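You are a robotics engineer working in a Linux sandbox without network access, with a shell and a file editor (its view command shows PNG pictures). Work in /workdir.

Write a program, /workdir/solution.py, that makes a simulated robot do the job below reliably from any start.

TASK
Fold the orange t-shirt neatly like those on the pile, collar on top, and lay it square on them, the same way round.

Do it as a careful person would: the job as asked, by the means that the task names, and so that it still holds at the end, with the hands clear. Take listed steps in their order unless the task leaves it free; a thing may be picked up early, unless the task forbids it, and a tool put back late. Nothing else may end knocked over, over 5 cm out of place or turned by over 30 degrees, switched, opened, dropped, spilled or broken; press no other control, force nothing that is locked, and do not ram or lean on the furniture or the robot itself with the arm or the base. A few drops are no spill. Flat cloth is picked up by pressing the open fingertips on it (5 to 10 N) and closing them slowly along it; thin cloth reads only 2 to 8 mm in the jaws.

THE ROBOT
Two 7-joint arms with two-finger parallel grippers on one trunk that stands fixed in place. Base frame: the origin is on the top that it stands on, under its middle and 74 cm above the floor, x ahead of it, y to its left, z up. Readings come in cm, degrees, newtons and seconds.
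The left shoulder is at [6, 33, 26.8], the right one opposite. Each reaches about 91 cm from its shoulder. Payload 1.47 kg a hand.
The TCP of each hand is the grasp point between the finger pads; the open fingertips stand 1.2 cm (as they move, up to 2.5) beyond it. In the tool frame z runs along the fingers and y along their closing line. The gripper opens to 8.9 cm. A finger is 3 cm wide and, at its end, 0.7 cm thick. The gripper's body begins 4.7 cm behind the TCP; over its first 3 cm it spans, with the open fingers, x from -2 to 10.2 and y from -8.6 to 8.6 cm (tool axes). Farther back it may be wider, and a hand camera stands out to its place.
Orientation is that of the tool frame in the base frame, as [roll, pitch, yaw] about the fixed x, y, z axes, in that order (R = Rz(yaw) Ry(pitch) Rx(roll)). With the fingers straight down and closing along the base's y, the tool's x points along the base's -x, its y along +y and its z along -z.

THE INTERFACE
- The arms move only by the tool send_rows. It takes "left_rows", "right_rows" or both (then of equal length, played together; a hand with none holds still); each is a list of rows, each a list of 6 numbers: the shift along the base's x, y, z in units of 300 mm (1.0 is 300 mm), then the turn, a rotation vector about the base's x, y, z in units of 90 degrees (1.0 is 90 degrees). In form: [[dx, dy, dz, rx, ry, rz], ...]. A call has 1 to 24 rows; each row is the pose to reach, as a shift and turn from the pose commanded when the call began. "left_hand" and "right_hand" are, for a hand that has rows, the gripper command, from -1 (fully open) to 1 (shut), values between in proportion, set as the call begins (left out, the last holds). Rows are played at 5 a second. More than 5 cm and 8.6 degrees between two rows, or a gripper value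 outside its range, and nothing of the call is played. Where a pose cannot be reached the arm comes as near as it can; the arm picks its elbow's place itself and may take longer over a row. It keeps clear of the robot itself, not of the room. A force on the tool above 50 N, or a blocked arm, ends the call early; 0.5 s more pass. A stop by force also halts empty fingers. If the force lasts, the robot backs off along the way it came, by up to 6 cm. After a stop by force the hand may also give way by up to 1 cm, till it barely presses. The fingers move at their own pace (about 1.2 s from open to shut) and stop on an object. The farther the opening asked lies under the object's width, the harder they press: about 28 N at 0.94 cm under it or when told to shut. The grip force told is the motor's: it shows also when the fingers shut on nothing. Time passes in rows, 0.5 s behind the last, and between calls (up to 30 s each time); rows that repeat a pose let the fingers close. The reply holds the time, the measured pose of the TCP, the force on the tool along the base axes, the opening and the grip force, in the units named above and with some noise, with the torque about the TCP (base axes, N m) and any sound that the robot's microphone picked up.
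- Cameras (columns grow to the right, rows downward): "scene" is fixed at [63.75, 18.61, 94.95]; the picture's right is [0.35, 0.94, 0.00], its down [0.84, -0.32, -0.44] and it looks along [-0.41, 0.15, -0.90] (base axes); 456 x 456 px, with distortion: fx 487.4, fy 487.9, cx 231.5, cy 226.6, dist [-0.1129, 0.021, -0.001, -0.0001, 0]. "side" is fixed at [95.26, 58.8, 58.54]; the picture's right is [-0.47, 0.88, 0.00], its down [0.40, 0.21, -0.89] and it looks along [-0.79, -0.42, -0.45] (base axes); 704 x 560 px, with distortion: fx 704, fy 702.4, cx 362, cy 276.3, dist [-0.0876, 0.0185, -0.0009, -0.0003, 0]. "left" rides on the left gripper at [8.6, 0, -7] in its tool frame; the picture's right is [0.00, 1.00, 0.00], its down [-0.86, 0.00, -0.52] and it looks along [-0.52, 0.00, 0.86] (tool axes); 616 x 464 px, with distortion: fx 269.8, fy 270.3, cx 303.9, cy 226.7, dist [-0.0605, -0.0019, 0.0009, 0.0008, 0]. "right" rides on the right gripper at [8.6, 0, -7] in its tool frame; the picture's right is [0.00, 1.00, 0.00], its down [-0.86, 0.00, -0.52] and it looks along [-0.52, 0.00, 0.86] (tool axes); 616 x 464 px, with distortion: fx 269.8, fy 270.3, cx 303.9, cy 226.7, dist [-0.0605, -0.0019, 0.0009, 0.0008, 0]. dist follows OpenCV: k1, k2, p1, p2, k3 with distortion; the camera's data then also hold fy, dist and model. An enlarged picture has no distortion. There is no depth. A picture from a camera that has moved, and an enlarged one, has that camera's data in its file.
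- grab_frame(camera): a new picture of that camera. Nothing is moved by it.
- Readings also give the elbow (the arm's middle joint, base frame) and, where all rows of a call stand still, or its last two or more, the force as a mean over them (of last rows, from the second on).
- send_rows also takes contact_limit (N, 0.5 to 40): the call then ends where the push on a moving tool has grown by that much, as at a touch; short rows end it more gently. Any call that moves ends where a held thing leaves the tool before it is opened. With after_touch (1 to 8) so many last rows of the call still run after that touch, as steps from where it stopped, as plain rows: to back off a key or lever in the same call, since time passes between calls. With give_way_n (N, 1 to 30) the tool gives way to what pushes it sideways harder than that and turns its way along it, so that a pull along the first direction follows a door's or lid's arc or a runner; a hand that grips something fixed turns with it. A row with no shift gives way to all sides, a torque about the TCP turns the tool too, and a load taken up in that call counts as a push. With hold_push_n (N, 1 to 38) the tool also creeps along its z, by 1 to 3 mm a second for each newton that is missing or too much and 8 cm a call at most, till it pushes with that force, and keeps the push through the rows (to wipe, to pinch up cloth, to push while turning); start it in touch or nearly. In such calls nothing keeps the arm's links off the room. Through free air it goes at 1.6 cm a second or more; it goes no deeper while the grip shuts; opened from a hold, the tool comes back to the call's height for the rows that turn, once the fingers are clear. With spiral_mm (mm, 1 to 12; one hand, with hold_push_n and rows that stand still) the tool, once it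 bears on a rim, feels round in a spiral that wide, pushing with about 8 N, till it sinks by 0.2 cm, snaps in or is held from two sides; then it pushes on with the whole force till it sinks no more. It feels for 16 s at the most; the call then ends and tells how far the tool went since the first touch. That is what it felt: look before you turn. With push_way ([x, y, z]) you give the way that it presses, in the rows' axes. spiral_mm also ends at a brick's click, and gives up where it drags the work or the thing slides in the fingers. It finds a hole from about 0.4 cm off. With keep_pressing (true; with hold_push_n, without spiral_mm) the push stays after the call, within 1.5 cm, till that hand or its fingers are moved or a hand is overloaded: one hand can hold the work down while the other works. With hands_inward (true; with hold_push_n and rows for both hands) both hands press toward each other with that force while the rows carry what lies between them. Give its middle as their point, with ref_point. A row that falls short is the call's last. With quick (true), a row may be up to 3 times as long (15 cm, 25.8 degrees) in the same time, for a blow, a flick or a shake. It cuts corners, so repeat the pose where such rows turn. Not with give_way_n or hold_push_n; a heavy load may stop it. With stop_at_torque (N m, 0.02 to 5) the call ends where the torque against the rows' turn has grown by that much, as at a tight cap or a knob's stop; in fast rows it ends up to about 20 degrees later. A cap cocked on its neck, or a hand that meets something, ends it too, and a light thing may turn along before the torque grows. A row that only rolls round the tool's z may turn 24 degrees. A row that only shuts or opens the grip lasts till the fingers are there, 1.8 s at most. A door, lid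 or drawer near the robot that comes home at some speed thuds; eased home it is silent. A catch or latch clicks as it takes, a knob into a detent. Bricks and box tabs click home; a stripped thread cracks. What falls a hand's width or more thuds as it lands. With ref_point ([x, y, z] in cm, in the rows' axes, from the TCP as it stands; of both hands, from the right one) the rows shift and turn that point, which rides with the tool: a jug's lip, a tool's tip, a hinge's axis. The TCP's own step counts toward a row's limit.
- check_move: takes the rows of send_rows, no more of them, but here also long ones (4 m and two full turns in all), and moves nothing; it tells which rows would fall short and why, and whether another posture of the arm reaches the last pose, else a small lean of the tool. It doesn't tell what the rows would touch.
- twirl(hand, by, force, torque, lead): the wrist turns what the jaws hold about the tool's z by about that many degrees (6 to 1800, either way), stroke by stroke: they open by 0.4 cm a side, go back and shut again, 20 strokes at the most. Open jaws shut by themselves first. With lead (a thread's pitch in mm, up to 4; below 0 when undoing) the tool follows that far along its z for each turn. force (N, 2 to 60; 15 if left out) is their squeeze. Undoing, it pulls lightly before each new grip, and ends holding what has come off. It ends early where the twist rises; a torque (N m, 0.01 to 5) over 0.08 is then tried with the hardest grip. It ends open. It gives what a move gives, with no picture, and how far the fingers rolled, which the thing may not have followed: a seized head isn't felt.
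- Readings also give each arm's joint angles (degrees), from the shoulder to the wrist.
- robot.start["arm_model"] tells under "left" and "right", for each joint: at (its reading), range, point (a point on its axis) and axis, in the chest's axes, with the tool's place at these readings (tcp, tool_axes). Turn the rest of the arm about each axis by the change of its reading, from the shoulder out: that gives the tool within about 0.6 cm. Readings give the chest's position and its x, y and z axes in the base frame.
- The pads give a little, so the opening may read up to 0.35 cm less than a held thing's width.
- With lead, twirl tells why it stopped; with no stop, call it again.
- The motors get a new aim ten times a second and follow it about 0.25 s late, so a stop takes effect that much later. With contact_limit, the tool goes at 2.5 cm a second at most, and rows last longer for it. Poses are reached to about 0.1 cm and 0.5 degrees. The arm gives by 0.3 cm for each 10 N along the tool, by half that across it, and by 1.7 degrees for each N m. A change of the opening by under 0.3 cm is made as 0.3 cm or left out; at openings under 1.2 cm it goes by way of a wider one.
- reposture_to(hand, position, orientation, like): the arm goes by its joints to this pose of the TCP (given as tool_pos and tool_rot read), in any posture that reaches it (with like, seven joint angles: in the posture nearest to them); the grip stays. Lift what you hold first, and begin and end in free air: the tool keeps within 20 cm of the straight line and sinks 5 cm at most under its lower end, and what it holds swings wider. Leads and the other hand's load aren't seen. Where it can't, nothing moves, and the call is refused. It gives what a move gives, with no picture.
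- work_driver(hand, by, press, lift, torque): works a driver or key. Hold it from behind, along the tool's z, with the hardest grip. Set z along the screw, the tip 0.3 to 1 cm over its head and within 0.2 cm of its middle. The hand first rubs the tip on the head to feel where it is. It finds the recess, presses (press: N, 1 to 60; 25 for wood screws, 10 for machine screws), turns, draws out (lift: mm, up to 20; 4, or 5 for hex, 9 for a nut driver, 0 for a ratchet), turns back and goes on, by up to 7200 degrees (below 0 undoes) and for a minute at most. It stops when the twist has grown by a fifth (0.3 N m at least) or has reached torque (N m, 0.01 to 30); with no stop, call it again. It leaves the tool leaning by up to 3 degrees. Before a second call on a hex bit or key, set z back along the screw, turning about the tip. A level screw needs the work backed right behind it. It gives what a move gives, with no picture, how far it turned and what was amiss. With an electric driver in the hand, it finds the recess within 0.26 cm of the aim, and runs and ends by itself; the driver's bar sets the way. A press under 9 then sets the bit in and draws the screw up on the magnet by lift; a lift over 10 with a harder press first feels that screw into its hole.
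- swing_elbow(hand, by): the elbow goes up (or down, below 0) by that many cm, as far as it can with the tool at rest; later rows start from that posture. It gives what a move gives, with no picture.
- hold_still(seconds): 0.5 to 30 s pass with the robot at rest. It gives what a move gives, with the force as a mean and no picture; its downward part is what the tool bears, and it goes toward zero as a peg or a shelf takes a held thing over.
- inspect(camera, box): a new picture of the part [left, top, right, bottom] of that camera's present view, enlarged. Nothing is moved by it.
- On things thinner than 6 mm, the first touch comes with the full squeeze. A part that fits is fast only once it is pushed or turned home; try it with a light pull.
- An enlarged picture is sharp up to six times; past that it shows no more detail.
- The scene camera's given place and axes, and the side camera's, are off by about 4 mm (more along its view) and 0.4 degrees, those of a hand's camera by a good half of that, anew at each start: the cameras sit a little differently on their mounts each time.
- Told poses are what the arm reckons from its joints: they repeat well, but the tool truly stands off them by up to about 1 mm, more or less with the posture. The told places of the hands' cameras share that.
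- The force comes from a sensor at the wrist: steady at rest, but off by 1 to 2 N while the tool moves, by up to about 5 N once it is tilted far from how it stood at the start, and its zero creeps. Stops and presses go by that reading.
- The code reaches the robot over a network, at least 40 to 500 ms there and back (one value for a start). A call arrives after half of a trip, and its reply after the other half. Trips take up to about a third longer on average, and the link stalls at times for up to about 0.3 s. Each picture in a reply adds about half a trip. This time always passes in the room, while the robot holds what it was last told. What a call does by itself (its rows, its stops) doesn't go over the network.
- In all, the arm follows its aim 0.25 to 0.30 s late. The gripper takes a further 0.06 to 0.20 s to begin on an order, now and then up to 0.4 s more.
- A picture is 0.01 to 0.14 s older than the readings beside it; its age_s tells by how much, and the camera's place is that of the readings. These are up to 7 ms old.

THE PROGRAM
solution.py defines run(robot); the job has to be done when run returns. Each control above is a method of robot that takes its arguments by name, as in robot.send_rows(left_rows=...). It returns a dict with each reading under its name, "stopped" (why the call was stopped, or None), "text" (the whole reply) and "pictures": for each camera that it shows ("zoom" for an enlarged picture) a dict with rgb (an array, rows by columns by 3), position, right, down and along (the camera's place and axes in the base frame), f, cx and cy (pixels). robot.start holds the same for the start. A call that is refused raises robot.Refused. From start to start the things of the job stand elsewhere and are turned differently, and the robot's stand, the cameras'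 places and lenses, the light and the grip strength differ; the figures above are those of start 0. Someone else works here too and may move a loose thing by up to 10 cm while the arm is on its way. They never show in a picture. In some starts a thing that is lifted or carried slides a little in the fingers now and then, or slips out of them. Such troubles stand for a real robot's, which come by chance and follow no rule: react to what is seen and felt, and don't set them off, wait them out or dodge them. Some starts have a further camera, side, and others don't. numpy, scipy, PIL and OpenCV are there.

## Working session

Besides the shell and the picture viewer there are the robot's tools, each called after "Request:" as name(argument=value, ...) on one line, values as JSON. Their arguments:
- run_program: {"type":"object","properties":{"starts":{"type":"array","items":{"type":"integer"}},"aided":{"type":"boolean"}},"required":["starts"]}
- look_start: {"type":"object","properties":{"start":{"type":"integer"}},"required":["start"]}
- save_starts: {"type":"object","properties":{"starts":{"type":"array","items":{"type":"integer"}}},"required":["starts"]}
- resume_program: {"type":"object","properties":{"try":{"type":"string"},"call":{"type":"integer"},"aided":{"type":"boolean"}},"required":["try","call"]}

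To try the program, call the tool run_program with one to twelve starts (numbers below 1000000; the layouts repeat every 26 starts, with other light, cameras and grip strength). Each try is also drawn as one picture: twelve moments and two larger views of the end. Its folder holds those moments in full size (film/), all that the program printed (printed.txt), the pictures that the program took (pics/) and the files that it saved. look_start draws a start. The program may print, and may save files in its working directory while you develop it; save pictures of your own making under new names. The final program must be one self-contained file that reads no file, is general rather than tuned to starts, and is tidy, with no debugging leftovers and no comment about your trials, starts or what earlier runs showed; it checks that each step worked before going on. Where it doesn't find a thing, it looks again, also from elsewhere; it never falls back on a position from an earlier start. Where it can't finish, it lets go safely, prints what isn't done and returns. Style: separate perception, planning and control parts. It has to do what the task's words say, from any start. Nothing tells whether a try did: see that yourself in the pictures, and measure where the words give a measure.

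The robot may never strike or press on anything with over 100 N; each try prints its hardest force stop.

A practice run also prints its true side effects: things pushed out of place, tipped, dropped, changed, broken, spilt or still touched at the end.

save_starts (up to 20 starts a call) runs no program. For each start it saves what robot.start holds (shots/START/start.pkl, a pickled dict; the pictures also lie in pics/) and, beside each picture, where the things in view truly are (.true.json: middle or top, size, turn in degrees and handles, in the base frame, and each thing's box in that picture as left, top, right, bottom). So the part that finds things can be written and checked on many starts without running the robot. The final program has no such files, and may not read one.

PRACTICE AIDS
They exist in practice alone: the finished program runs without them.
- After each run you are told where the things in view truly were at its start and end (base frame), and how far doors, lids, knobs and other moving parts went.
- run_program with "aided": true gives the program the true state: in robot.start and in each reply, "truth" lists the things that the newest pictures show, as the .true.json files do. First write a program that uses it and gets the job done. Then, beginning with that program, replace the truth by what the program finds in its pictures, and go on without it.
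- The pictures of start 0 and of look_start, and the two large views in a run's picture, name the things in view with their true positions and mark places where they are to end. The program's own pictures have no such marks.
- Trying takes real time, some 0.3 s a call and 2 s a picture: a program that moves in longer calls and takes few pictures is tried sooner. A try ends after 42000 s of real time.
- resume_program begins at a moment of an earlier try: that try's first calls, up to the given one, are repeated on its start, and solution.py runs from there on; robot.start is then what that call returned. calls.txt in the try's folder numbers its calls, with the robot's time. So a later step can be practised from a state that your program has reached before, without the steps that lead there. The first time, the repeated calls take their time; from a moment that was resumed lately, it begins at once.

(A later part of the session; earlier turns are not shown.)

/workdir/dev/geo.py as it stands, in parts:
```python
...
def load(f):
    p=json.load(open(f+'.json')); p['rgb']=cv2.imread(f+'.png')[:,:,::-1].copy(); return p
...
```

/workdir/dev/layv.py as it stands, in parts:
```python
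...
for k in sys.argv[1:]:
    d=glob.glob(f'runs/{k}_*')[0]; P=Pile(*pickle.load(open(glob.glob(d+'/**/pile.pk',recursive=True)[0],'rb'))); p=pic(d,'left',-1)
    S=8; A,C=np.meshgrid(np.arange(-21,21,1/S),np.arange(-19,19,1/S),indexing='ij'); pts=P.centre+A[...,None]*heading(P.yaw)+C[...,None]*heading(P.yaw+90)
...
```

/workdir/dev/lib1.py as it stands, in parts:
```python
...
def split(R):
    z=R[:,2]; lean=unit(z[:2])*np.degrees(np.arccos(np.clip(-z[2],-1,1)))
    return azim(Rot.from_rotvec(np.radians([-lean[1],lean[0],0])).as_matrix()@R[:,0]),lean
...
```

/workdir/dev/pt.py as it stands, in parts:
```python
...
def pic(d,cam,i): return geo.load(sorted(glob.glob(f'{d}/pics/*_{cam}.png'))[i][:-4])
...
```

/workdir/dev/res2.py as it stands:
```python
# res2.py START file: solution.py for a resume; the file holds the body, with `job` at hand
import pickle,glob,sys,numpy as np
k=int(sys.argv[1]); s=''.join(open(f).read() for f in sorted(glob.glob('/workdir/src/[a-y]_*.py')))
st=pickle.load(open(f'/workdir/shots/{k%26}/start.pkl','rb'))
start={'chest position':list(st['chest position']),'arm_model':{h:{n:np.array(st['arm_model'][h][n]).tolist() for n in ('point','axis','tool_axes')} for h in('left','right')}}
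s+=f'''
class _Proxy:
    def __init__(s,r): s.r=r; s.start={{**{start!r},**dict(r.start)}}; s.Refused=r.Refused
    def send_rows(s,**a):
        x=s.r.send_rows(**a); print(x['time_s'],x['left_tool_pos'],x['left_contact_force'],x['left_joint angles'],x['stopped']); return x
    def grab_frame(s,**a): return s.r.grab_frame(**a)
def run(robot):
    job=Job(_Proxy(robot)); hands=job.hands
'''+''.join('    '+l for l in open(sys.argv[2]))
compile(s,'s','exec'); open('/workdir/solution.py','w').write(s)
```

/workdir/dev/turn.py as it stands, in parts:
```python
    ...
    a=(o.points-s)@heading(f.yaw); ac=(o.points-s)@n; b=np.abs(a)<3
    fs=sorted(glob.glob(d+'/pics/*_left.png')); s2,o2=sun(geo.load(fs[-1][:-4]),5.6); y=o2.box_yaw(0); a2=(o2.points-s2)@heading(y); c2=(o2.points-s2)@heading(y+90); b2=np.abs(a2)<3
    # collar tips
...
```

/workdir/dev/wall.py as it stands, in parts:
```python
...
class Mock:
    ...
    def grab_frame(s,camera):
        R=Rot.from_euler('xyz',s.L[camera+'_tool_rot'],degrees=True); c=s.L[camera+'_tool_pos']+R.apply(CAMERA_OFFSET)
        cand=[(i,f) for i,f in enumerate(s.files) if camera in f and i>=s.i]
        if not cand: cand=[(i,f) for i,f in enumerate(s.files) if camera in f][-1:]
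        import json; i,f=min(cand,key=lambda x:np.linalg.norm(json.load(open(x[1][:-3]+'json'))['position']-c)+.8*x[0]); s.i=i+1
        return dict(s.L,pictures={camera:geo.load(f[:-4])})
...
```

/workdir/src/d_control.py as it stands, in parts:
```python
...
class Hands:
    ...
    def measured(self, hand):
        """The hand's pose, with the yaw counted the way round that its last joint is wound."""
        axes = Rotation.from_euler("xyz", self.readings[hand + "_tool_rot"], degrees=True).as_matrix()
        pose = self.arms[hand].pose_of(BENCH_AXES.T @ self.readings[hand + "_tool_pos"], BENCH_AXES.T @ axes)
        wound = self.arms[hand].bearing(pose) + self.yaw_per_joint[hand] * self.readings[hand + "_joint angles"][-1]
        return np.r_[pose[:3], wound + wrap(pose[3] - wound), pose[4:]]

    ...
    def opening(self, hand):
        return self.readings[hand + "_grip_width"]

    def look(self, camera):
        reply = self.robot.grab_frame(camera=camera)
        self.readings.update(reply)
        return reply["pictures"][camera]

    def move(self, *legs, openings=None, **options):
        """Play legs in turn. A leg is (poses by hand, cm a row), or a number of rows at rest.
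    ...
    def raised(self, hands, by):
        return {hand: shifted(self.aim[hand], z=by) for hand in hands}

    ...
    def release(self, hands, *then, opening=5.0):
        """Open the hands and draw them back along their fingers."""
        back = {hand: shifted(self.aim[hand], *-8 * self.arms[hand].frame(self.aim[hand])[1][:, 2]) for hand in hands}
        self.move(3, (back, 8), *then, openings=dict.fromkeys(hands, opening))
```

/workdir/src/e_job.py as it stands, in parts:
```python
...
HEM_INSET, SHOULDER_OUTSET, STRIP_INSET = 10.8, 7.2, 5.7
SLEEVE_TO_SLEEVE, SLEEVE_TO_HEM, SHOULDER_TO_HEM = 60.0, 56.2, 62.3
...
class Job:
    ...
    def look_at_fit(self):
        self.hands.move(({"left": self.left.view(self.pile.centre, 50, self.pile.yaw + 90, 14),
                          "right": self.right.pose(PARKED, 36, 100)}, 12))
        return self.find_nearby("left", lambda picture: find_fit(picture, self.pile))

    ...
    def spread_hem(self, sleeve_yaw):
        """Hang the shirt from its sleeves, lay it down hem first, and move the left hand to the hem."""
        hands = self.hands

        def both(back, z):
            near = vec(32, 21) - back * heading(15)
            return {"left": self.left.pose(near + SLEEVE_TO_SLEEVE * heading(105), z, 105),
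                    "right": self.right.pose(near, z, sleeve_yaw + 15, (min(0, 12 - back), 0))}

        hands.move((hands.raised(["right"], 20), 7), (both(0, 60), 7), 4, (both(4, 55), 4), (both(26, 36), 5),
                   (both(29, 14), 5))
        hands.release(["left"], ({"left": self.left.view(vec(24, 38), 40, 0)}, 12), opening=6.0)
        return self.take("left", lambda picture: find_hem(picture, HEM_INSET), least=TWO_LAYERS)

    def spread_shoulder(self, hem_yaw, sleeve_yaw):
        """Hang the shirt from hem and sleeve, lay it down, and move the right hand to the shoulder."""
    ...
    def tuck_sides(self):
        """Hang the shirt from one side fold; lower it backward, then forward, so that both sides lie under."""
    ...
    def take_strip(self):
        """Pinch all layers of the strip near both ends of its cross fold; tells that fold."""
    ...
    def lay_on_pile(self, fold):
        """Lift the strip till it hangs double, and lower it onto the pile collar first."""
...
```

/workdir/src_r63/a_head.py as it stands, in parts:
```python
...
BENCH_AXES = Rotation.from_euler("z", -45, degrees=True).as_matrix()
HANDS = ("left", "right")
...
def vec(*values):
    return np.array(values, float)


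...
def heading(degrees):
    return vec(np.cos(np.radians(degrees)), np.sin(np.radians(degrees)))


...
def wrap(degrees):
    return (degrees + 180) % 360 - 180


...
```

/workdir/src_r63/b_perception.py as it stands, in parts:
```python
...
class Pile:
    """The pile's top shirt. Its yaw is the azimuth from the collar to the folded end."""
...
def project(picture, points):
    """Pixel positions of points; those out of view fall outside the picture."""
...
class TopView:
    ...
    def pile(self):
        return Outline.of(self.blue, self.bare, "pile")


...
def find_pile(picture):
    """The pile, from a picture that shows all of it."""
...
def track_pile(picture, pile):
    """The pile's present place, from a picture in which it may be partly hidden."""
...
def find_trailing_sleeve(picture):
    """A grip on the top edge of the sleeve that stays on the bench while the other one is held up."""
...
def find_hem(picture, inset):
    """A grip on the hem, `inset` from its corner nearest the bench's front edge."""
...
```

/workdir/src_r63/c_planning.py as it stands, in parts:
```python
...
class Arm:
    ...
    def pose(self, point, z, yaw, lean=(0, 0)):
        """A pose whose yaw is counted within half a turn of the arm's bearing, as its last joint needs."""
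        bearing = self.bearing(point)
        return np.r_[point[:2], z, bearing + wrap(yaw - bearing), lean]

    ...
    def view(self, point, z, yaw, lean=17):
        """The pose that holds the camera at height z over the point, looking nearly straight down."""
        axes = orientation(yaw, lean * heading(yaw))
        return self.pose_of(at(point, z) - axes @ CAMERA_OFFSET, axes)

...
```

View /workdir/out/a.png

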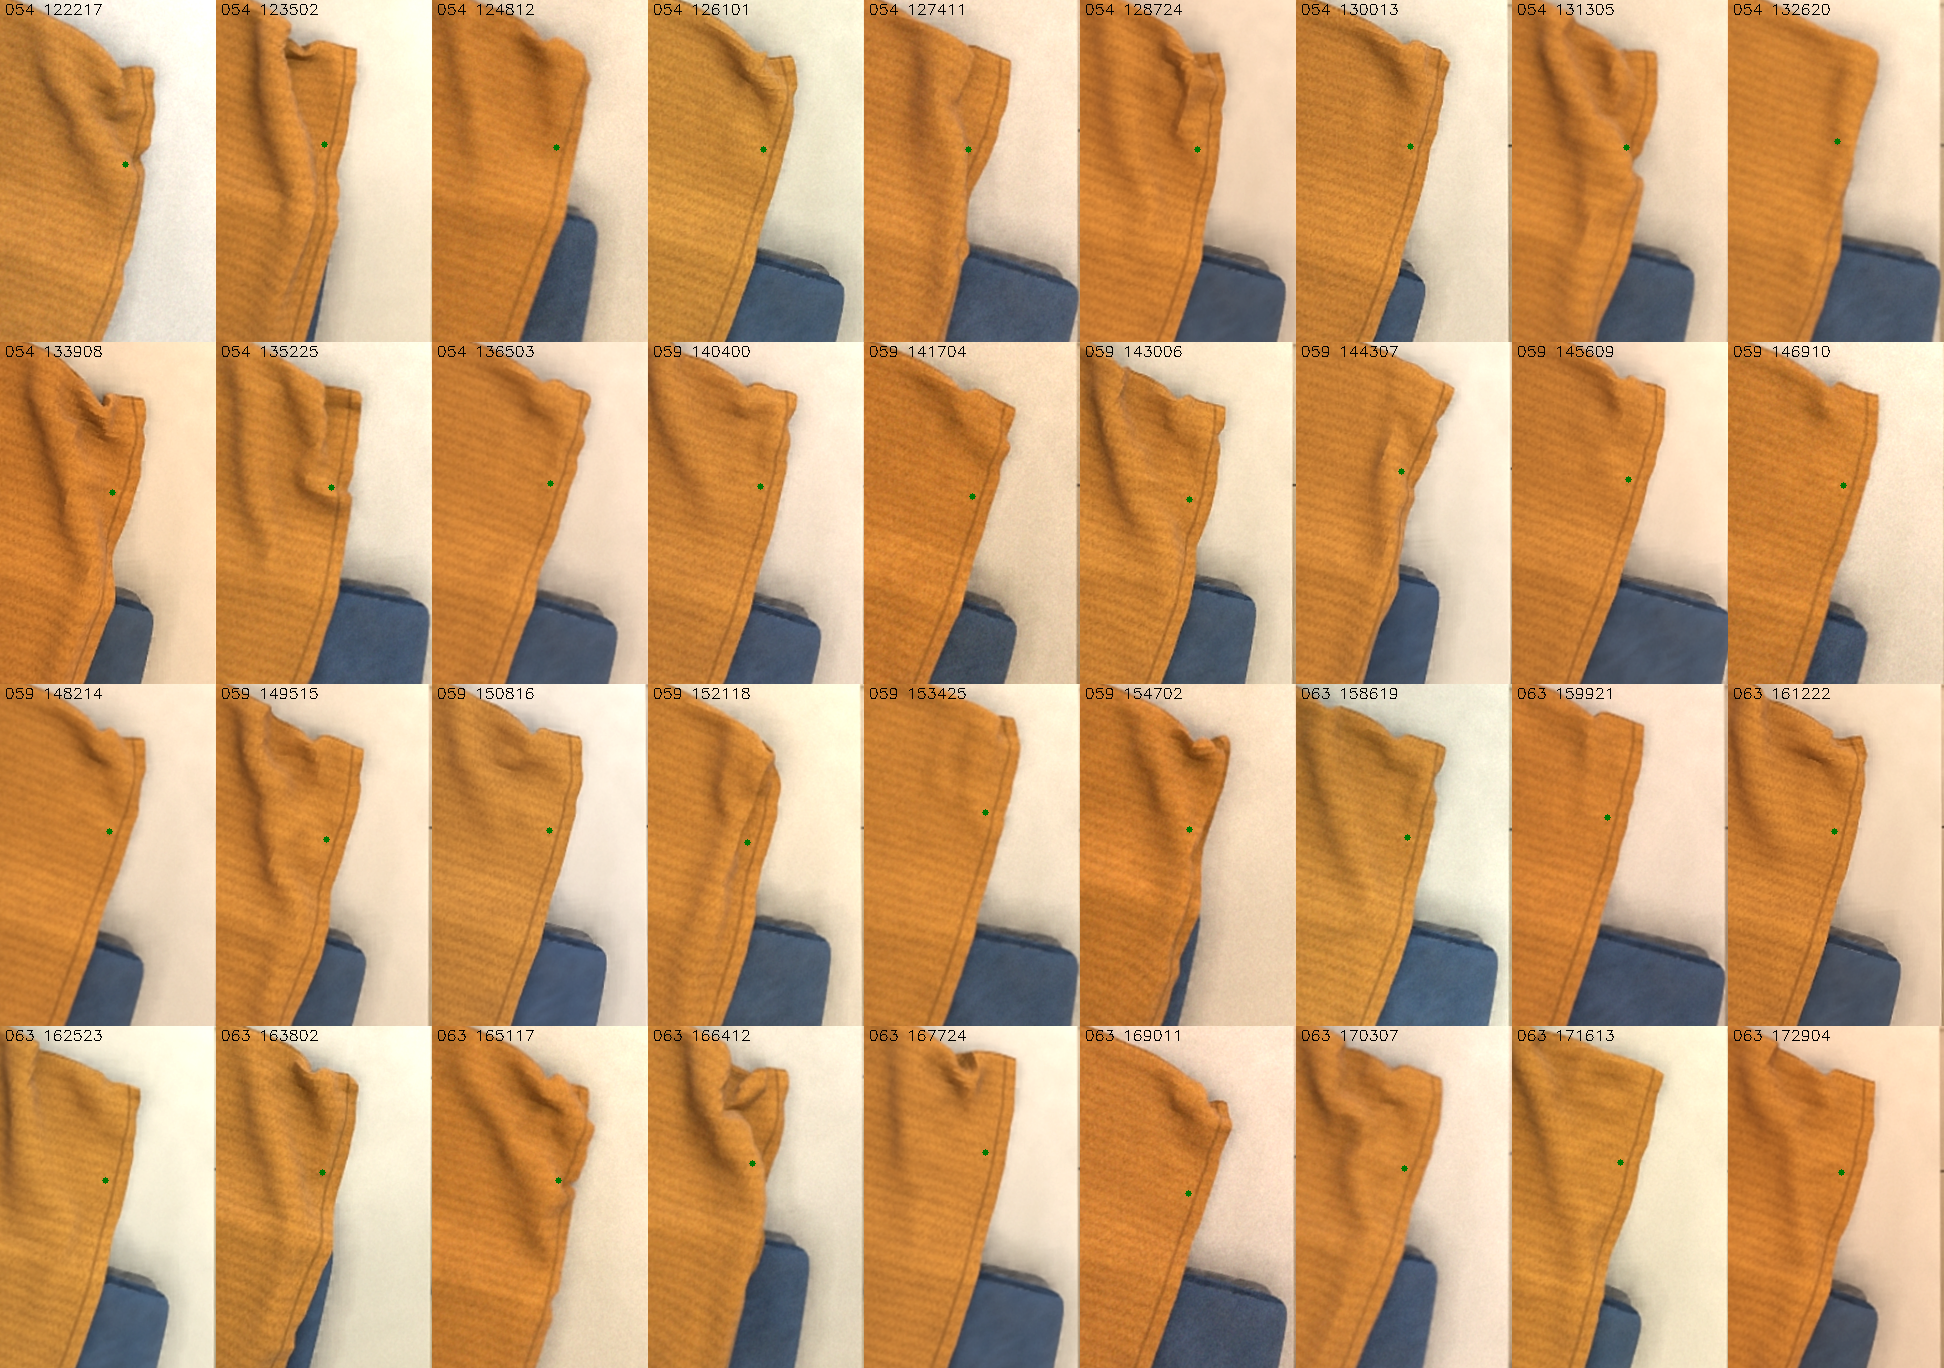

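```bash
cd /workdir; cat > dev/hemr.py <<'EOF'
# resume build from the moment both sleeves are held: hemr.py RUNDIR bodyfile
import sys,subprocess; sys.path.insert(0,'dev'); A=sys.argv[1:]
exec(open('dev/wall.py').read().split("if __name__")[0])
d='runs/'+A[0]
fs=[f for f in sorted(glob.glob(d+'/pics/*.png')) if '/000_' not in f]; R=[n for n,f in enumerate(fs) if 'right' in f]; i=R[-3]
P=find_pile(geo.load(fs[0][:-4])); P0=P
for f in fs[2:i]:
    if 'left' in f and np.linalg.norm(np.array(geo.load(f[:-4])['position'])@B-[11,60,58])<1:
        try: P=track_pile(geo.load(f[:-4]),P)
        except Trouble: pass
g=find_trailing_sleeve(geo.load(fs[i][:-4]))
grabs=[int(l.split()[0]) for l in open(d+'/calls.txt') if 'grab_frame' in l]
w=lambda P:f'Pile(vec({P.centre[0]:.2f},{P.centre[1]:.2f}),{P.yaw:.2f},{P.width:.2f},{P.length:.2f})'
open('dev/body7.py','w').write(f'''job.home={w(P0)}; job.pile={w(P)}
hands.robot.send_rows=robot.send_rows
sleeve_yaw=90+wrap(hands.aim["right"][3]-{g.ridge:.1f}); print(sleeve_yaw,hands.opening("left"),hands.opening("right"),hands.aim)
'''+open(A[1]).read())
subprocess.run(['python3','dev/res2.py',d.split('start')[1],'dev/body7.py']); print('call',grabs[i+1]-4,'grabs',grabs[i:i+2],'pile',w(P))
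EOF
cat > dev/b_h1.py <<'EOF'
def both(back, z):
    near = vec(32, 21) - back * heading(15)
    return {"left": job.left.pose(near + SLEEVE_TO_SLEEVE * heading(105), z, 105), "right": job.right.pose(near, z, sleeve_yaw + 15, (min(0, 12 - back), 0))}
def shot():
    robot.grab_frame(camera="side"); robot.grab_frame(camera="scene")
hands.move((hands.raised(["right"], 20), 7)); shot()
hands.move((both(0, 60), 7), 4); shot()
hands.move((both(4, 55), 4), (both(15, 45.5), 5)); shot()
hands.move((both(26, 36), 5)); shot()
hands.move((both(29, 14), 5)); shot()
EOF
python3 dev/hemr.py 063_start166412 dev/b_h1.py; grep -c . runs/063_start166412/calls.txt
```

```text
call 21 grabs [19, 25] pile Pile(vec(10.27,61.87),10.95,27.55,35.58)
71
```

Request:
resume_program(try="063_start166412", call=21)

```text
start 166412: the program ran to its end; ended at 53 s after 15 calls; force stops 0; side effects: ts pile was pushed out of place; ts shirt is still touched; picture: runs/064_start166412/film.png
truly, at the start (base frame, cm): orange t-shirt middle [20.7, 0.4, 2.8], its own corners (two of the hem, then the upper outer ends) [[30.4, 1.1, 0.1], [21.8, 8.8, 1.8], [35.5, -1.1, 0.1], [8.7, -9.6, 0.1]], the middle of its top edge [14.9, 15.4, 1.3], 18% lying open; folded t-shirt middle [43.8, 27.2, 2.9], turned 48.0 degrees; folded t-shirt middle [42.9, 28.7, 0.9], turned 46.0 degrees
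truly, at the end (base frame, cm): orange t-shirt middle [33.2, 32.2, 4.7], its own corners (two of the hem, then the upper outer ends) [[44.2, 3.7, 0.2], [65.7, 43.2, 4.5], [44.6, 58.4, 9.6], [10.9, 4.8, 12.3]], the middle of its top edge [24.2, 35.4, 0.2], 49% lying open; folded t-shirt middle [50.7, 36.5, 2.9], turned 56.0 degrees; folded t-shirt middle [49.3, 37.2, 0.9], turned 53.0 degrees
89.90008726650689 0.53 0.3 {'left': array([25.99909633, 37.51528234, 51.97121954, 70.06857769,  2.76721978,
        0.59260289]), 'right': array([12.96674192, 14.44100294,  5.28000305, 85.30008727, -0.09146991,
        0.10785745])}
```

```bash
cd /workdir; cat > dev/shots.py <<'EOF'
import sys,glob,cv2,numpy as np
rows=[]
for k in sys.argv[1:]:
    d=glob.glob(f'runs/{k}_*')[0]
    for cam in('side','scene'):
        fs=[f for f in sorted(glob.glob(f'{d}/pics/*_{cam}.png')) if '/000_' not in f]
        if fs: rows.append(np.hstack([cv2.resize(cv2.imread(f),(400,318 if cam=='side' else 400)) for f in fs]))
W=max(r.shape[1] for r in rows)
cv2.imwrite('out/a.png',np.vstack([np.pad(r,((0,0),(0,W-r.shape[1]),(0,0))) for r in rows]))
EOF
python3 dev/shots.py 064
```

```text
(no output)
```

View /workdir/out/a.png

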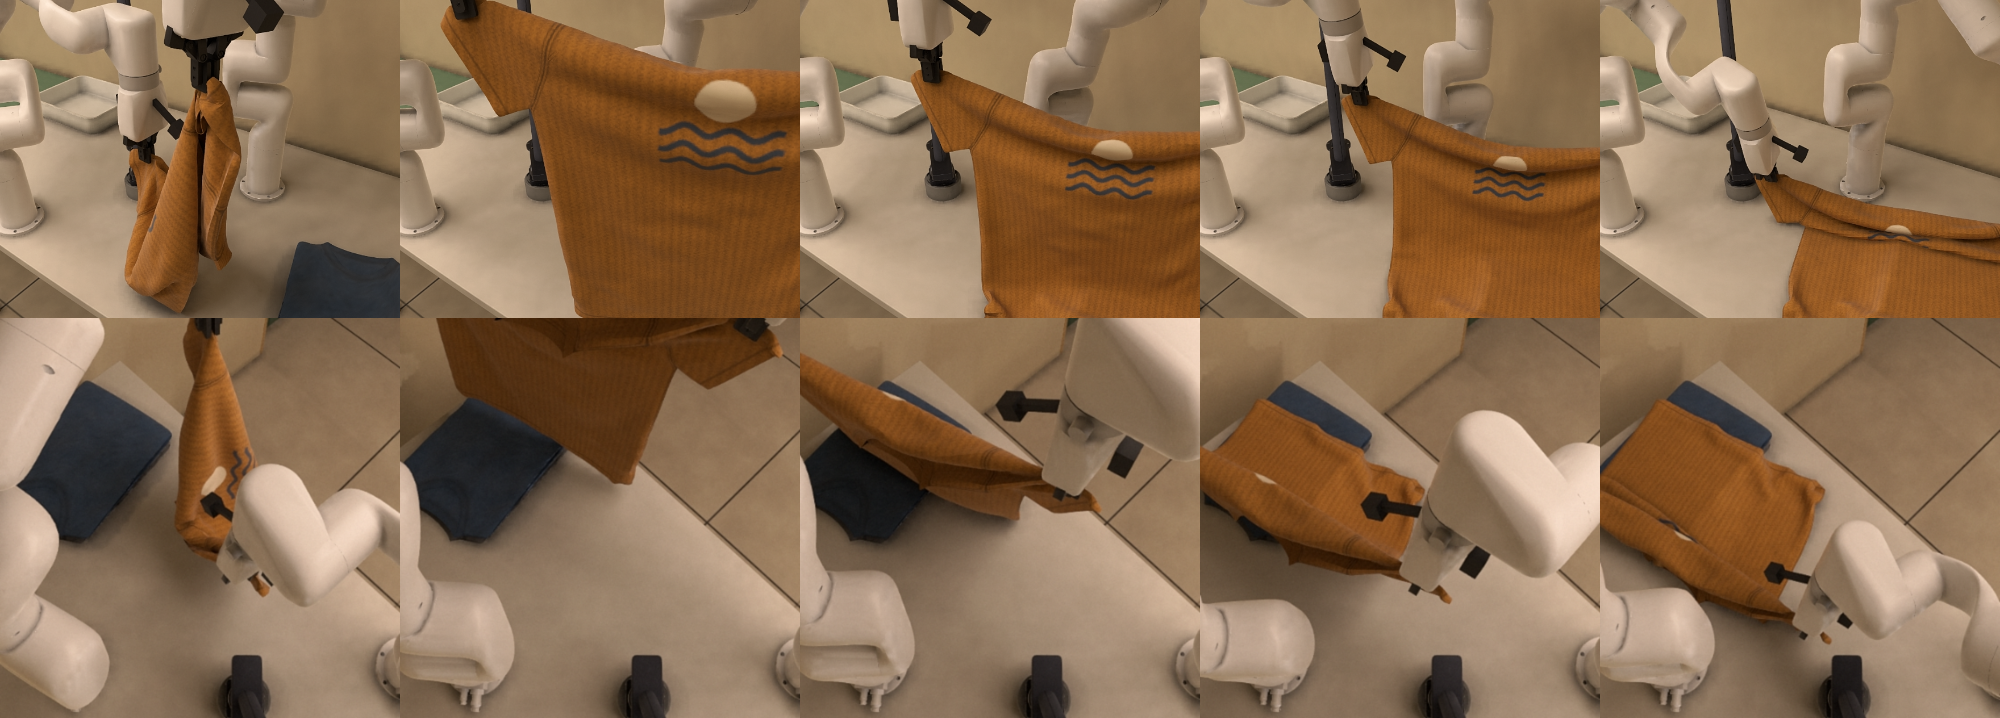

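```bash
cd /workdir; cat > dev/b_h2.py <<'EOF'
def both(back, z):
    near = vec(32, 21) - back * heading(15)
    return {"left": job.left.pose(near + SLEEVE_TO_SLEEVE * heading(105), z, 105), "right": job.right.pose(near, z, sleeve_yaw + 15, (min(0, 12 - back), 0))}
def st(): print([ (np.round(hands.measured(h),0).tolist(), np.round(BENCH_AXES.T@hands.readings[h+'_elbow'],0).tolist()) for h in HANDS])
hands.move((hands.raised(["right"], 20), 7), (both(-3, 60), 7), 4); st()
hands.move((both(1, 55), 4), (both(21, 50), 4)); st()
hands.move((both(28, 38), 5), (both(29, 14), 5))
hands.release(["left"], ({"left": job.left.view(vec(24, 38), 40, 0)}, 12), opening=6.0)
print(find_hem(hands.look("left"), HEM_INSET))
EOF
python3 dev/hemr.py 063_start166412 dev/b_h2.py
```

```text
call 21 grabs [19, 25] pile Pile(vec(10.27,61.87),10.95,27.55,35.58)
```

Request:
resume_program(try="063_start166412", call=21)

```text
start 166412: the program ran to its end; ended at 50 s after 5 calls; force stops 0; side effects: ts pile was pushed out of place; ts shirt is still touched; picture: runs/065_start166412/film.png
truly, at the start (base frame, cm): orange t-shirt middle [20.7, 0.4, 2.8], its own corners (two of the hem, then the upper outer ends) [[30.4, 1.1, 0.1], [21.8, 8.8, 1.8], [35.5, -1.1, 0.1], [8.7, -9.6, 0.1]], the middle of its top edge [14.9, 15.4, 1.3], 18% lying open; folded t-shirt middle [43.8, 27.2, 2.9], turned 48.0 degrees; folded t-shirt middle [42.9, 28.7, 0.9], turned 46.0 degrees
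truly, at the end (base frame, cm): orange t-shirt middle [30.7, 33.6, 3.9], its own corners (two of the hem, then the upper outer ends) [[35.7, 5.9, 0.2], [59.8, 46.0, 5.3], [43.4, 62.0, 0.1], [10.8, 4.8, 12.3]], the middle of its top edge [23.3, 35.7, 1.1], 40% lying open; folded t-shirt middle [50.7, 36.5, 2.9], turned 56.0 degrees; folded t-shirt middle [49.3, 37.2, 0.9], turned 53.0 degrees
89.90008726650689 0.53 0.3 {'left': array([25.99909633, 37.51528234, 51.97121954, 70.06857769,  2.76721978,
        0.59260289]), 'right': array([12.96674192, 14.44100294,  5.28000305, 85.30008727, -0.09146991,
        0.10785745])}
[([19.0, 80.0, 60.0, 105.0, 25.0, 35.0], [-11.0, 37.0, 54.0]), ([35.0, 22.0, 60.0, 105.0, 2.0, 14.0], [28.0, -15.0, 56.0])]
[([-4.0, 73.0, 50.0, 105.0, 1.0, 2.0], [-15.0, 37.0, 55.0]), ([12.0, 16.0, 50.0, 105.0, -8.0, -0.0], [20.0, -21.0, 56.0])]
Grip(point=array([16.83025817, 39.67105033]), ridge=13.327144665802749)
```

```bash
cd /workdir; cat > dev/hv.py <<'EOF'
# last left picture of resumes as hem views: hv.py 065 ...
import sys; sys.path.insert(0,'dev'); A=sys.argv[1:]
from pt import *
def orth(p,u0,u1,v0,v1,S,z=.5):
    v,u=np.meshgrid(np.arange(v0,v1,1/S),np.arange(u0,u1,1/S),indexing='ij')
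    col,row=project(p,np.stack([u,v,np.full_like(u,z)],-1)); im=cv2.remap(p['rgb'],col,row,cv2.INTER_CUBIC)
    o=im[...,0][(im[...,0].astype(int)>1.6*im[...,2])]
    return np.clip(im.astype(float)*215/np.percentile(o,90),0,255).astype(np.uint8)[:,:,::-1].copy(),(lambda q:(int((q[0]-u0)*S),int((q[1]-v0)*S)))
I=[]
for k in A:
  for d in sorted(glob.glob(f'runs/{k}_*')):
    p=pic(d,'left',-1); h,px=orth(p,2,36,22,66,9)
    try: g=find_hem(p,10.8); cv2.circle(h,px(g.point),3,(0,120,0),-1)
    except Trouble: pass
    cv2.putText(h,d[5:8]+' '+d.split('start')[1],(4,14),0,.5,(0,0,0),1); I.append(h)
n=min(6,len(I))
while len(I)%n: I.append(I[0]*0)
cv2.imwrite('out/a.png',np.vstack([np.hstack(I[i:i+n]) for i in range(0,len(I),n)]))
EOF
python3 dev/hemr.py 059_start154702 dev/b_h2.py
```

```text
call 22 grabs [20, 26] pile Pile(vec(5.37,60.77),14.66,27.30,35.09)
```

Request:
resume_program(try="059_start154702", call=22)

```text
start 154702: the program ran to its end; ended at 47 s after 5 calls; force stops 0; side effects: ts pile was pushed out of place; ts shirt is still touched; picture: runs/066_start154702/film.png
truly, at the start (base frame, cm): orange t-shirt middle [18.7, 0.2, 2.8], its own corners (two of the hem, then the upper outer ends) [[28.4, 1.4, 0.1], [19.4, 8.7, 1.8], [33.6, -0.5, 0.1], [7.4, -10.4, 0.1]], the middle of its top edge [12.1, 14.8, 1.3], 18% lying open; folded t-shirt middle [40.6, 32.0, 2.9], turned 42.0 degrees; folded t-shirt middle [40.3, 34.0, 0.9], turned 40.0 degrees
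truly, at the end (base frame, cm): orange t-shirt middle [31.1, 33.5, 5.1], its own corners (two of the hem, then the upper outer ends) [[34.8, 8.2, 0.2], [57.7, 48.8, 5.1], [41.0, 61.6, 0.2], [10.3, 4.7, 12.5]], the middle of its top edge [25.1, 35.1, 4.9], 35% lying open; folded t-shirt middle [45.9, 39.1, 2.9], turned 60.0 degrees; folded t-shirt middle [44.9, 40.3, 0.9], turned 57.0 degrees
89.89999999999998 0.56 0.32 {'left': array([26.04735401, 36.32466566, 51.99082836, 69.87905316,  2.29054984,
        0.4390857 ]), 'right': array([1.30001102e+01, 1.31523323e+01, 5.34000609e+00, 9.24000000e+01,
       1.99824509e-01, 8.37512835e-03])}
[([19.0, 80.0, 60.0, 105.0, 25.0, 35.0], [-13.0, 38.0, 54.0]), ([35.0, 22.0, 60.0, 105.0, 2.0, 14.0], [28.0, -15.0, 56.0])]
[([-4.0, 73.0, 50.0, 105.0, 1.0, 2.0], [-17.0, 38.0, 54.0]), ([12.0, 16.0, 50.0, 105.0, -9.0, 0.0], [19.0, -21.0, 55.0])]
Grip(point=array([14.02984861, 40.73674393]), ridge=16.675686987173307)
```

```bash
cd /workdir; python3 dev/hemr.py 054_start127411 dev/b_h2.py
```

```text
call 23 grabs [20, 27] pile Pile(vec(14.78,66.61),15.93,27.59,35.63)
```

Request:
resume_program(try="054_start127411", call=23)

```text
start 127411: the program ran to its end; ended at 49 s after 5 calls; force stops 0; side effects: ts pile was pushed out of place; ts shirt is still touched; picture: runs/067_start127411/film.png
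truly, at the start (base frame, cm): orange t-shirt middle [36.0, 20.5, 2.8], its own corners (two of the hem, then the upper outer ends) [[45.8, 20.2, 0.1], [37.9, 28.7, 1.8], [50.6, 17.5, 0.1], [23.2, 11.7, 0.1]], the middle of its top edge [31.7, 35.9, 1.3], 18% lying open; folded t-shirt middle [62.8, 46.7, 2.9], turned 59.0 degrees
truly, at the end (base frame, cm): orange t-shirt middle [30.7, 34.1, 3.1], its own corners (two of the hem, then the upper outer ends) [[37.3, 7.8, 0.2], [58.3, 47.6, 5.4], [43.8, 62.1, 0.1], [10.9, 4.9, 11.9]], the middle of its top edge [25.0, 34.8, 2.0], 40% lying open; folded t-shirt middle [57.1, 36.1, 2.9], turned 61.0 degrees; folded t-shirt middle [56.2, 37.3, 0.9], turned 59.0 degrees
90.0 0.58 0.32 {'left': array([24.93920674, 62.80989598, 51.92912658, 70.11265301, 13.97875704,
       11.39370704]), 'right': array([ 1.00285156e+01,  3.96544326e+01,  5.06000152e+00,  8.62000000e+01,
        9.97800897e-02, -6.62738624e-03])}
[([19.0, 80.0, 60.0, 105.0, 26.0, 34.0], [-11.0, 37.0, 54.0]), ([35.0, 22.0, 60.0, 105.0, 2.0, 14.0], [28.0, -15.0, 56.0])]
[([-4.0, 74.0, 50.0, 105.0, 1.0, 2.0], [-15.0, 37.0, 55.0]), ([12.0, 16.0, 50.0, 105.0, -9.0, -0.0], [20.0, -21.0, 55.0])]
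Grip(point=array([15.5491274 , 41.94239103]), ridge=16.71538956884723)
```

```bash
cd /workdir; python3 dev/hv.py 065 066 067
```

```text
(no output)
```

View /workdir/out/a.png

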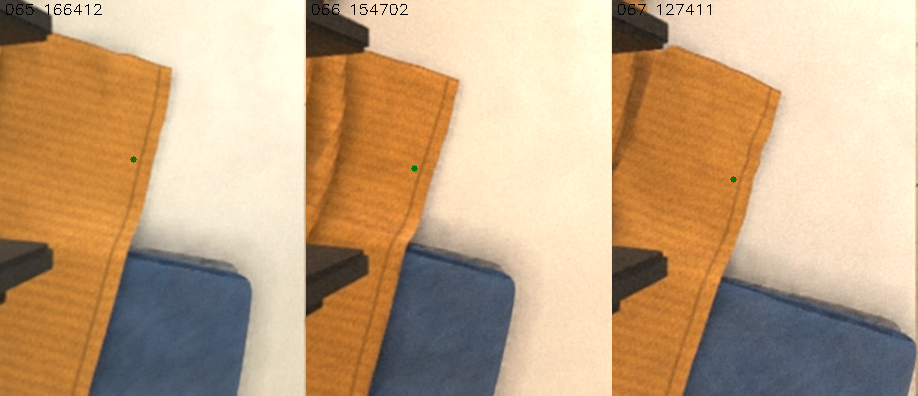

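```bash
cd /workdir; python3 - <<'EOF'
s=open('src/e_job.py').read()
old='''        """Hang the shirt from its sleeves, lay it down hem first, and move the left hand to the hem."""
'''
new='''        """Hang the shirt from its sleeves, draw its hem flat along the bench, and move the left hand to the hem."""
'''
assert old in s; s=s.replace(old,new)
old='''        hands.move((hands.raised(["right"], 20), 7), (both(0, 60), 7), 4, (both(4, 55), 4), (both(26, 36), 5),
                   (both(29, 14), 5))
        hands.release(["left"], ({"left": self.left.view(vec(24, 38), 40, 0)}, 12), opening=6.0)
'''
new='''        hands.move((hands.raised(["right"], 20), 7), (both(-3, 60), 7), 4)
        hands.move((both(-1, 55), 4), (both(18, 48), 4), (both(28, 35), 5), (both(29, 14), 5))
        hands.release(["left"], ({"left": self.left.view(vec(22, 38), 40, 0)}, 12), opening=6.0)
'''
assert old in s; s=s.replace(old,new)
open('src/e_job.py','w').write(s)
EOF
cat > dev/b_h3.py <<'EOF'
hem_yaw=job.spread_hem(sleeve_yaw); print('hem',hands.opening('left'),np.round(hands.aim['left'],1))
job.spread_shoulder(hem_yaw,sleeve_yaw); job.tuck_sides()
fold=job.take_strip(); print('grips',hands.opening('left'),hands.opening('right'),fold)
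job.lay_on_pile(fold)
f=job.look_at_fit(); print('FIT',np.round(f.overhangs,1),[round(float(s.bulge),1) for s in f.sides],round(f.collar,1))
import pickle; pickle.dump((job.pile.centre,job.pile.yaw,job.pile.width,job.pile.length),open('pile.pk','wb'))
EOF
python3 dev/hemr.py 054_start127411 dev/b_h3.py
```

```text
call 23 grabs [20, 27] pile Pile(vec(14.78,66.61),15.93,27.59,35.63)
```

Request:
resume_program(try="054_start127411", call=23)

```text
start 127411: the program ran to its end; ended at 111 s after 28 calls; force stops 0; side effects: ts pile was pushed out of place; picture: runs/068_start127411/film.png
truly, at the start (base frame, cm): orange t-shirt middle [36.0, 20.5, 2.8], its own corners (two of the hem, then the upper outer ends) [[45.8, 20.2, 0.1], [37.9, 28.7, 1.8], [50.6, 17.5, 0.1], [23.2, 11.7, 0.1]], the middle of its top edge [31.7, 35.9, 1.3], 18% lying open; folded t-shirt middle [62.8, 46.7, 2.9], turned 59.0 degrees
truly, at the end (base frame, cm): orange t-shirt middle [57.9, 35.5, 5.3], its own corners (two of the hem, then the upper outer ends) [[43.5, 37.1, 4.7], [50.5, 47.3, 6.4], [50.7, 39.1, 4.5], [48.8, 41.8, 5.0]], the middle of its top edge [41.4, 44.6, 4.1], 29% lying open; folded t-shirt middle [57.1, 36.1, 2.9], turned 61.0 degrees; folded t-shirt middle [56.2, 37.3, 0.9], turned 59.0 degrees
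90.0 0.58 0.32 {'left': array([24.93920674, 62.80989598, 51.92912658, 70.11265301, 13.97875704,
       11.39370704]), 'right': array([ 1.00285156e+01,  3.96544326e+01,  5.06000152e+00,  8.62000000e+01,
        9.97800897e-02, -6.62738624e-03])}
hem 0.43 [24.8 44.5  5.3 18.5  0.   0. ]
grips 0.76 0.68 CrossFold(middle=array([18.62457521, 40.9481873 ]), yaw=np.float64(90.64584678343448), width=np.float64(26.251415207733707))
FIT [0.8 0.4 2.7 0.9] [2.6, 0.7] 0.5
```

```bash
cd /workdir; python3 dev/hemr.py 059_start154702 dev/b_h3.py
```

```text
call 22 grabs [20, 26] pile Pile(vec(5.37,60.77),14.66,27.30,35.09)
```

Request:
resume_program(try="059_start154702", call=22)

```text
start 154702: the program ran to its end; ended at 114 s after 30 calls; force stops 0; side effects: ts pile was pushed out of place; picture: runs/069_start154702/film.png
truly, at the start (base frame, cm): orange t-shirt middle [18.7, 0.2, 2.8], its own corners (two of the hem, then the upper outer ends) [[28.4, 1.4, 0.1], [19.4, 8.7, 1.8], [33.6, -0.5, 0.1], [7.4, -10.4, 0.1]], the middle of its top edge [12.1, 14.8, 1.3], 18% lying open; folded t-shirt middle [40.6, 32.0, 2.9], turned 42.0 degrees; folded t-shirt middle [40.3, 34.0, 0.9], turned 40.0 degrees
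truly, at the end (base frame, cm): orange t-shirt middle [46.2, 38.5, 5.4], its own corners (two of the hem, then the upper outer ends) [[33.9, 39.9, 5.5], [35.4, 51.5, 4.4], [37.9, 40.6, 4.4], [40.3, 47.9, 6.7]], the middle of its top edge [32.3, 47.4, 4.1], 26% lying open; folded t-shirt middle [45.9, 39.1, 2.9], turned 60.0 degrees; folded t-shirt middle [44.9, 40.3, 0.9], turned 57.0 degrees
89.89999999999998 0.56 0.32 {'left': array([26.04735401, 36.32466566, 51.99082836, 69.87905316,  2.29054984,
        0.4390857 ]), 'right': array([1.30001102e+01, 1.31523323e+01, 5.34000609e+00, 9.24000000e+01,
       1.99824509e-01, 8.37512835e-03])}
hem 0.4 [27.2 44.1  5.3 15.1  0.   0. ]
grips 0.67 0.8 CrossFold(middle=array([18.35714899, 40.80560323]), yaw=np.float64(92.02326830938223), width=np.float64(23.804953012432104))
FIT [-0.2 -0.   1.5  0. ] [1.8, 1.5] 0.7
```

```bash
cd /workdir; ls runs | tail -4; ls runs/068*/pics runs/069*/pics | grep png; cat > dev/resv.py <<'EOF'
# hem, shoulder, strip and fit of resumes: resv.py 068 ...
import sys,pickle; sys.path.insert(0,'dev'); A=sys.argv[1:]
from pt import *
def norm(im):
    o=im[...,0][(im[...,0].astype(int)>1.6*im[...,2])]
    return np.clip(im.astype(float)*215/np.percentile(o,90),0,255).astype(np.uint8)[:,:,::-1].copy()
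def orth(p,u0,u1,v0,v1,S,z=.5):
    v,u=np.meshgrid(np.arange(v0,v1,1/S),np.arange(u0,u1,1/S),indexing='ij')
    col,row=project(p,np.stack([u,v,np.full_like(u,z)],-1)); return norm(cv2.remap(p['rgb'],col,row,cv2.INTER_CUBIC))
R=[]
for k in A:
    d=glob.glob(f'runs/{k}_*')[0]; S=8; L=[f for f in sorted(glob.glob(d+'/pics/*_left.png')) if '/000_' not in f]
    P=Pile(*pickle.load(open(glob.glob(d+'/**/pile.pk',recursive=True)[0],'rb'))); p=pic(d,'left',-1)
    X,C=np.meshgrid(np.arange(-22,22,1/S),np.arange(-19,19,1/S),indexing='ij'); pts=P.centre+X[...,None]*heading(P.yaw)+C[...,None]*heading(P.yaw+90)
    col,row=project(p,np.concatenate([pts,np.full(X.shape+(1,),5.6)],-1)); im=norm(cv2.remap(p['rgb'],col,row,cv2.INTER_CUBIC))
    cv2.rectangle(im,(int((19-13.65)*S),int((22-17.6)*S)),(int((19+13.65)*S),int((22+17.6)*S)),(255,80,0),1)
    r_=np.hstack([orth(geo.load(L[0][:-4]),2,36,22,66,S),orth(pic(d,'right',-2),-6,38,0,44,S),orth(pic(d,'right',-1),-2,38,2,46,S,1),im])
    cv2.putText(r_,d[5:],(4,14),0,.5,(0,0,0),1); R.append(r_)
cv2.imwrite('out/a.png',np.vstack(R))
EOF
python3 dev/resv.py 068 069
```

```text
066_start154702
067_start127411
068_start127411
069_start154702
036_left.png
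045_right.png
054_right.png
063_left.png
068_left.png
035_left.png
044_right.png
054_right.png
066_left.png
071_left.png
```

View /workdir/out/a.png

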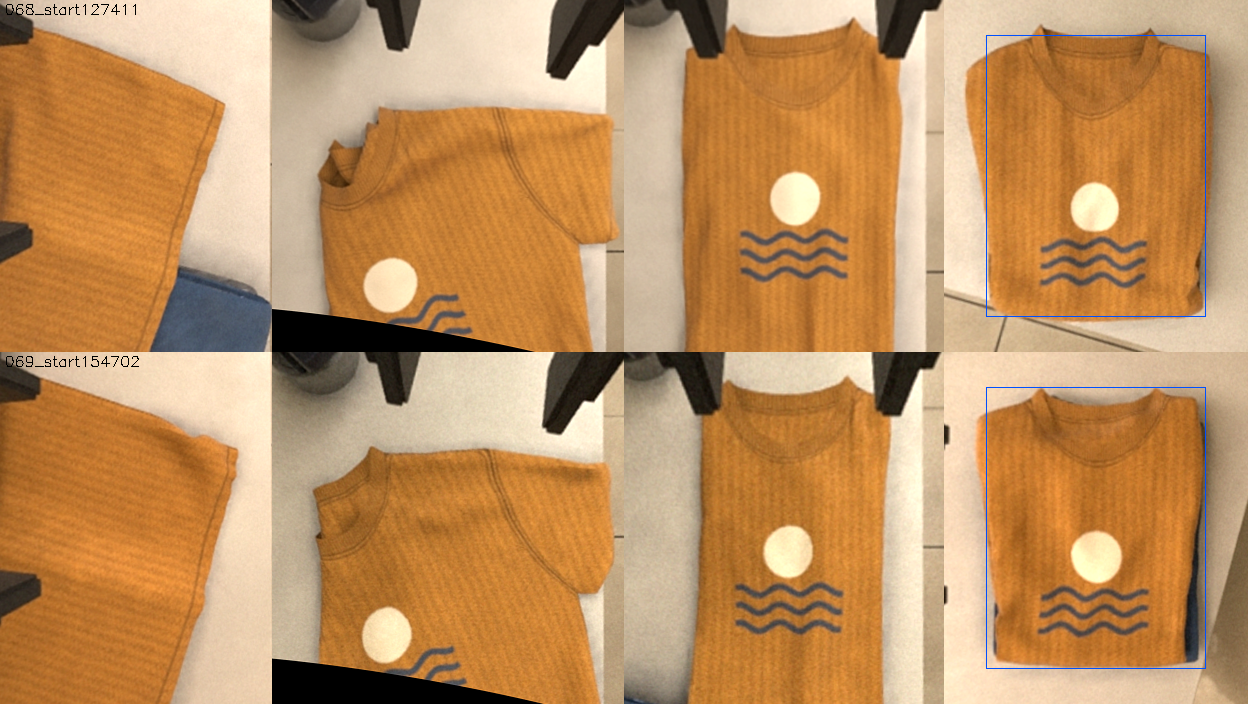

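```bash
cd /workdir; python3 - <<'EOF'
s=open('src/e_job.py').read()
old='(both(18, 48), 4), (both(28, 35), 5)'; assert old in s
s=s.replace(old,'(both(20, 49), 4), (both(28, 36), 5)')
open('src/e_job.py','w').write(s)
EOF
python3 dev/build.py final; awk 'length>120' solution.py | wc -l; python3 -B -c "import solution; print('ok')"; rm -rf __pycache__; cp solution.py dev/sol_r70_final.py; cp -r src src_r70; diff dev/sol_r63_final.py solution.py
python3 -c "
L=[0,1,2,3,5,6,8,9,10,12,14,16]; print([182000+1300*i+l for i,l in enumerate(L)], [(182000+1300*i+l)%26 for i,l in enumerate(L)])"
```

```text
1055 lines
0
ok
946c946
<         """Hang the shirt from its sleeves, lay it down hem first, and move the left hand to the hem."""
---
>         """Hang the shirt from its sleeves, draw its hem flat along the bench, and move the left hand to the hem."""
954,956c954,956
<         hands.move((hands.raised(["right"], 20), 7), (both(0, 60), 7), 4, (both(4, 55), 4), (both(26, 36), 5),
<                    (both(29, 14), 5))
<         hands.release(["left"], ({"left": self.left.view(vec(24, 38), 40, 0)}, 12), opening=6.0)
---
>         hands.move((hands.raised(["right"], 20), 7), (both(-3, 60), 7), 4)
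>         hands.move((both(-1, 55), 4), (both(20, 49), 4), (both(28, 36), 5), (both(29, 14), 5))
>         hands.release(["left"], ({"left": self.left.view(vec(22, 38), 40, 0)}, 12), opening=6.0)
[182000, 183301, 184602, 185903, 187205, 188506, 189808, 191109, 192410, 193712, 195014, 196316] [0, 1, 2, 3, 5, 6, 8, 9, 10, 12, 14, 16]
```

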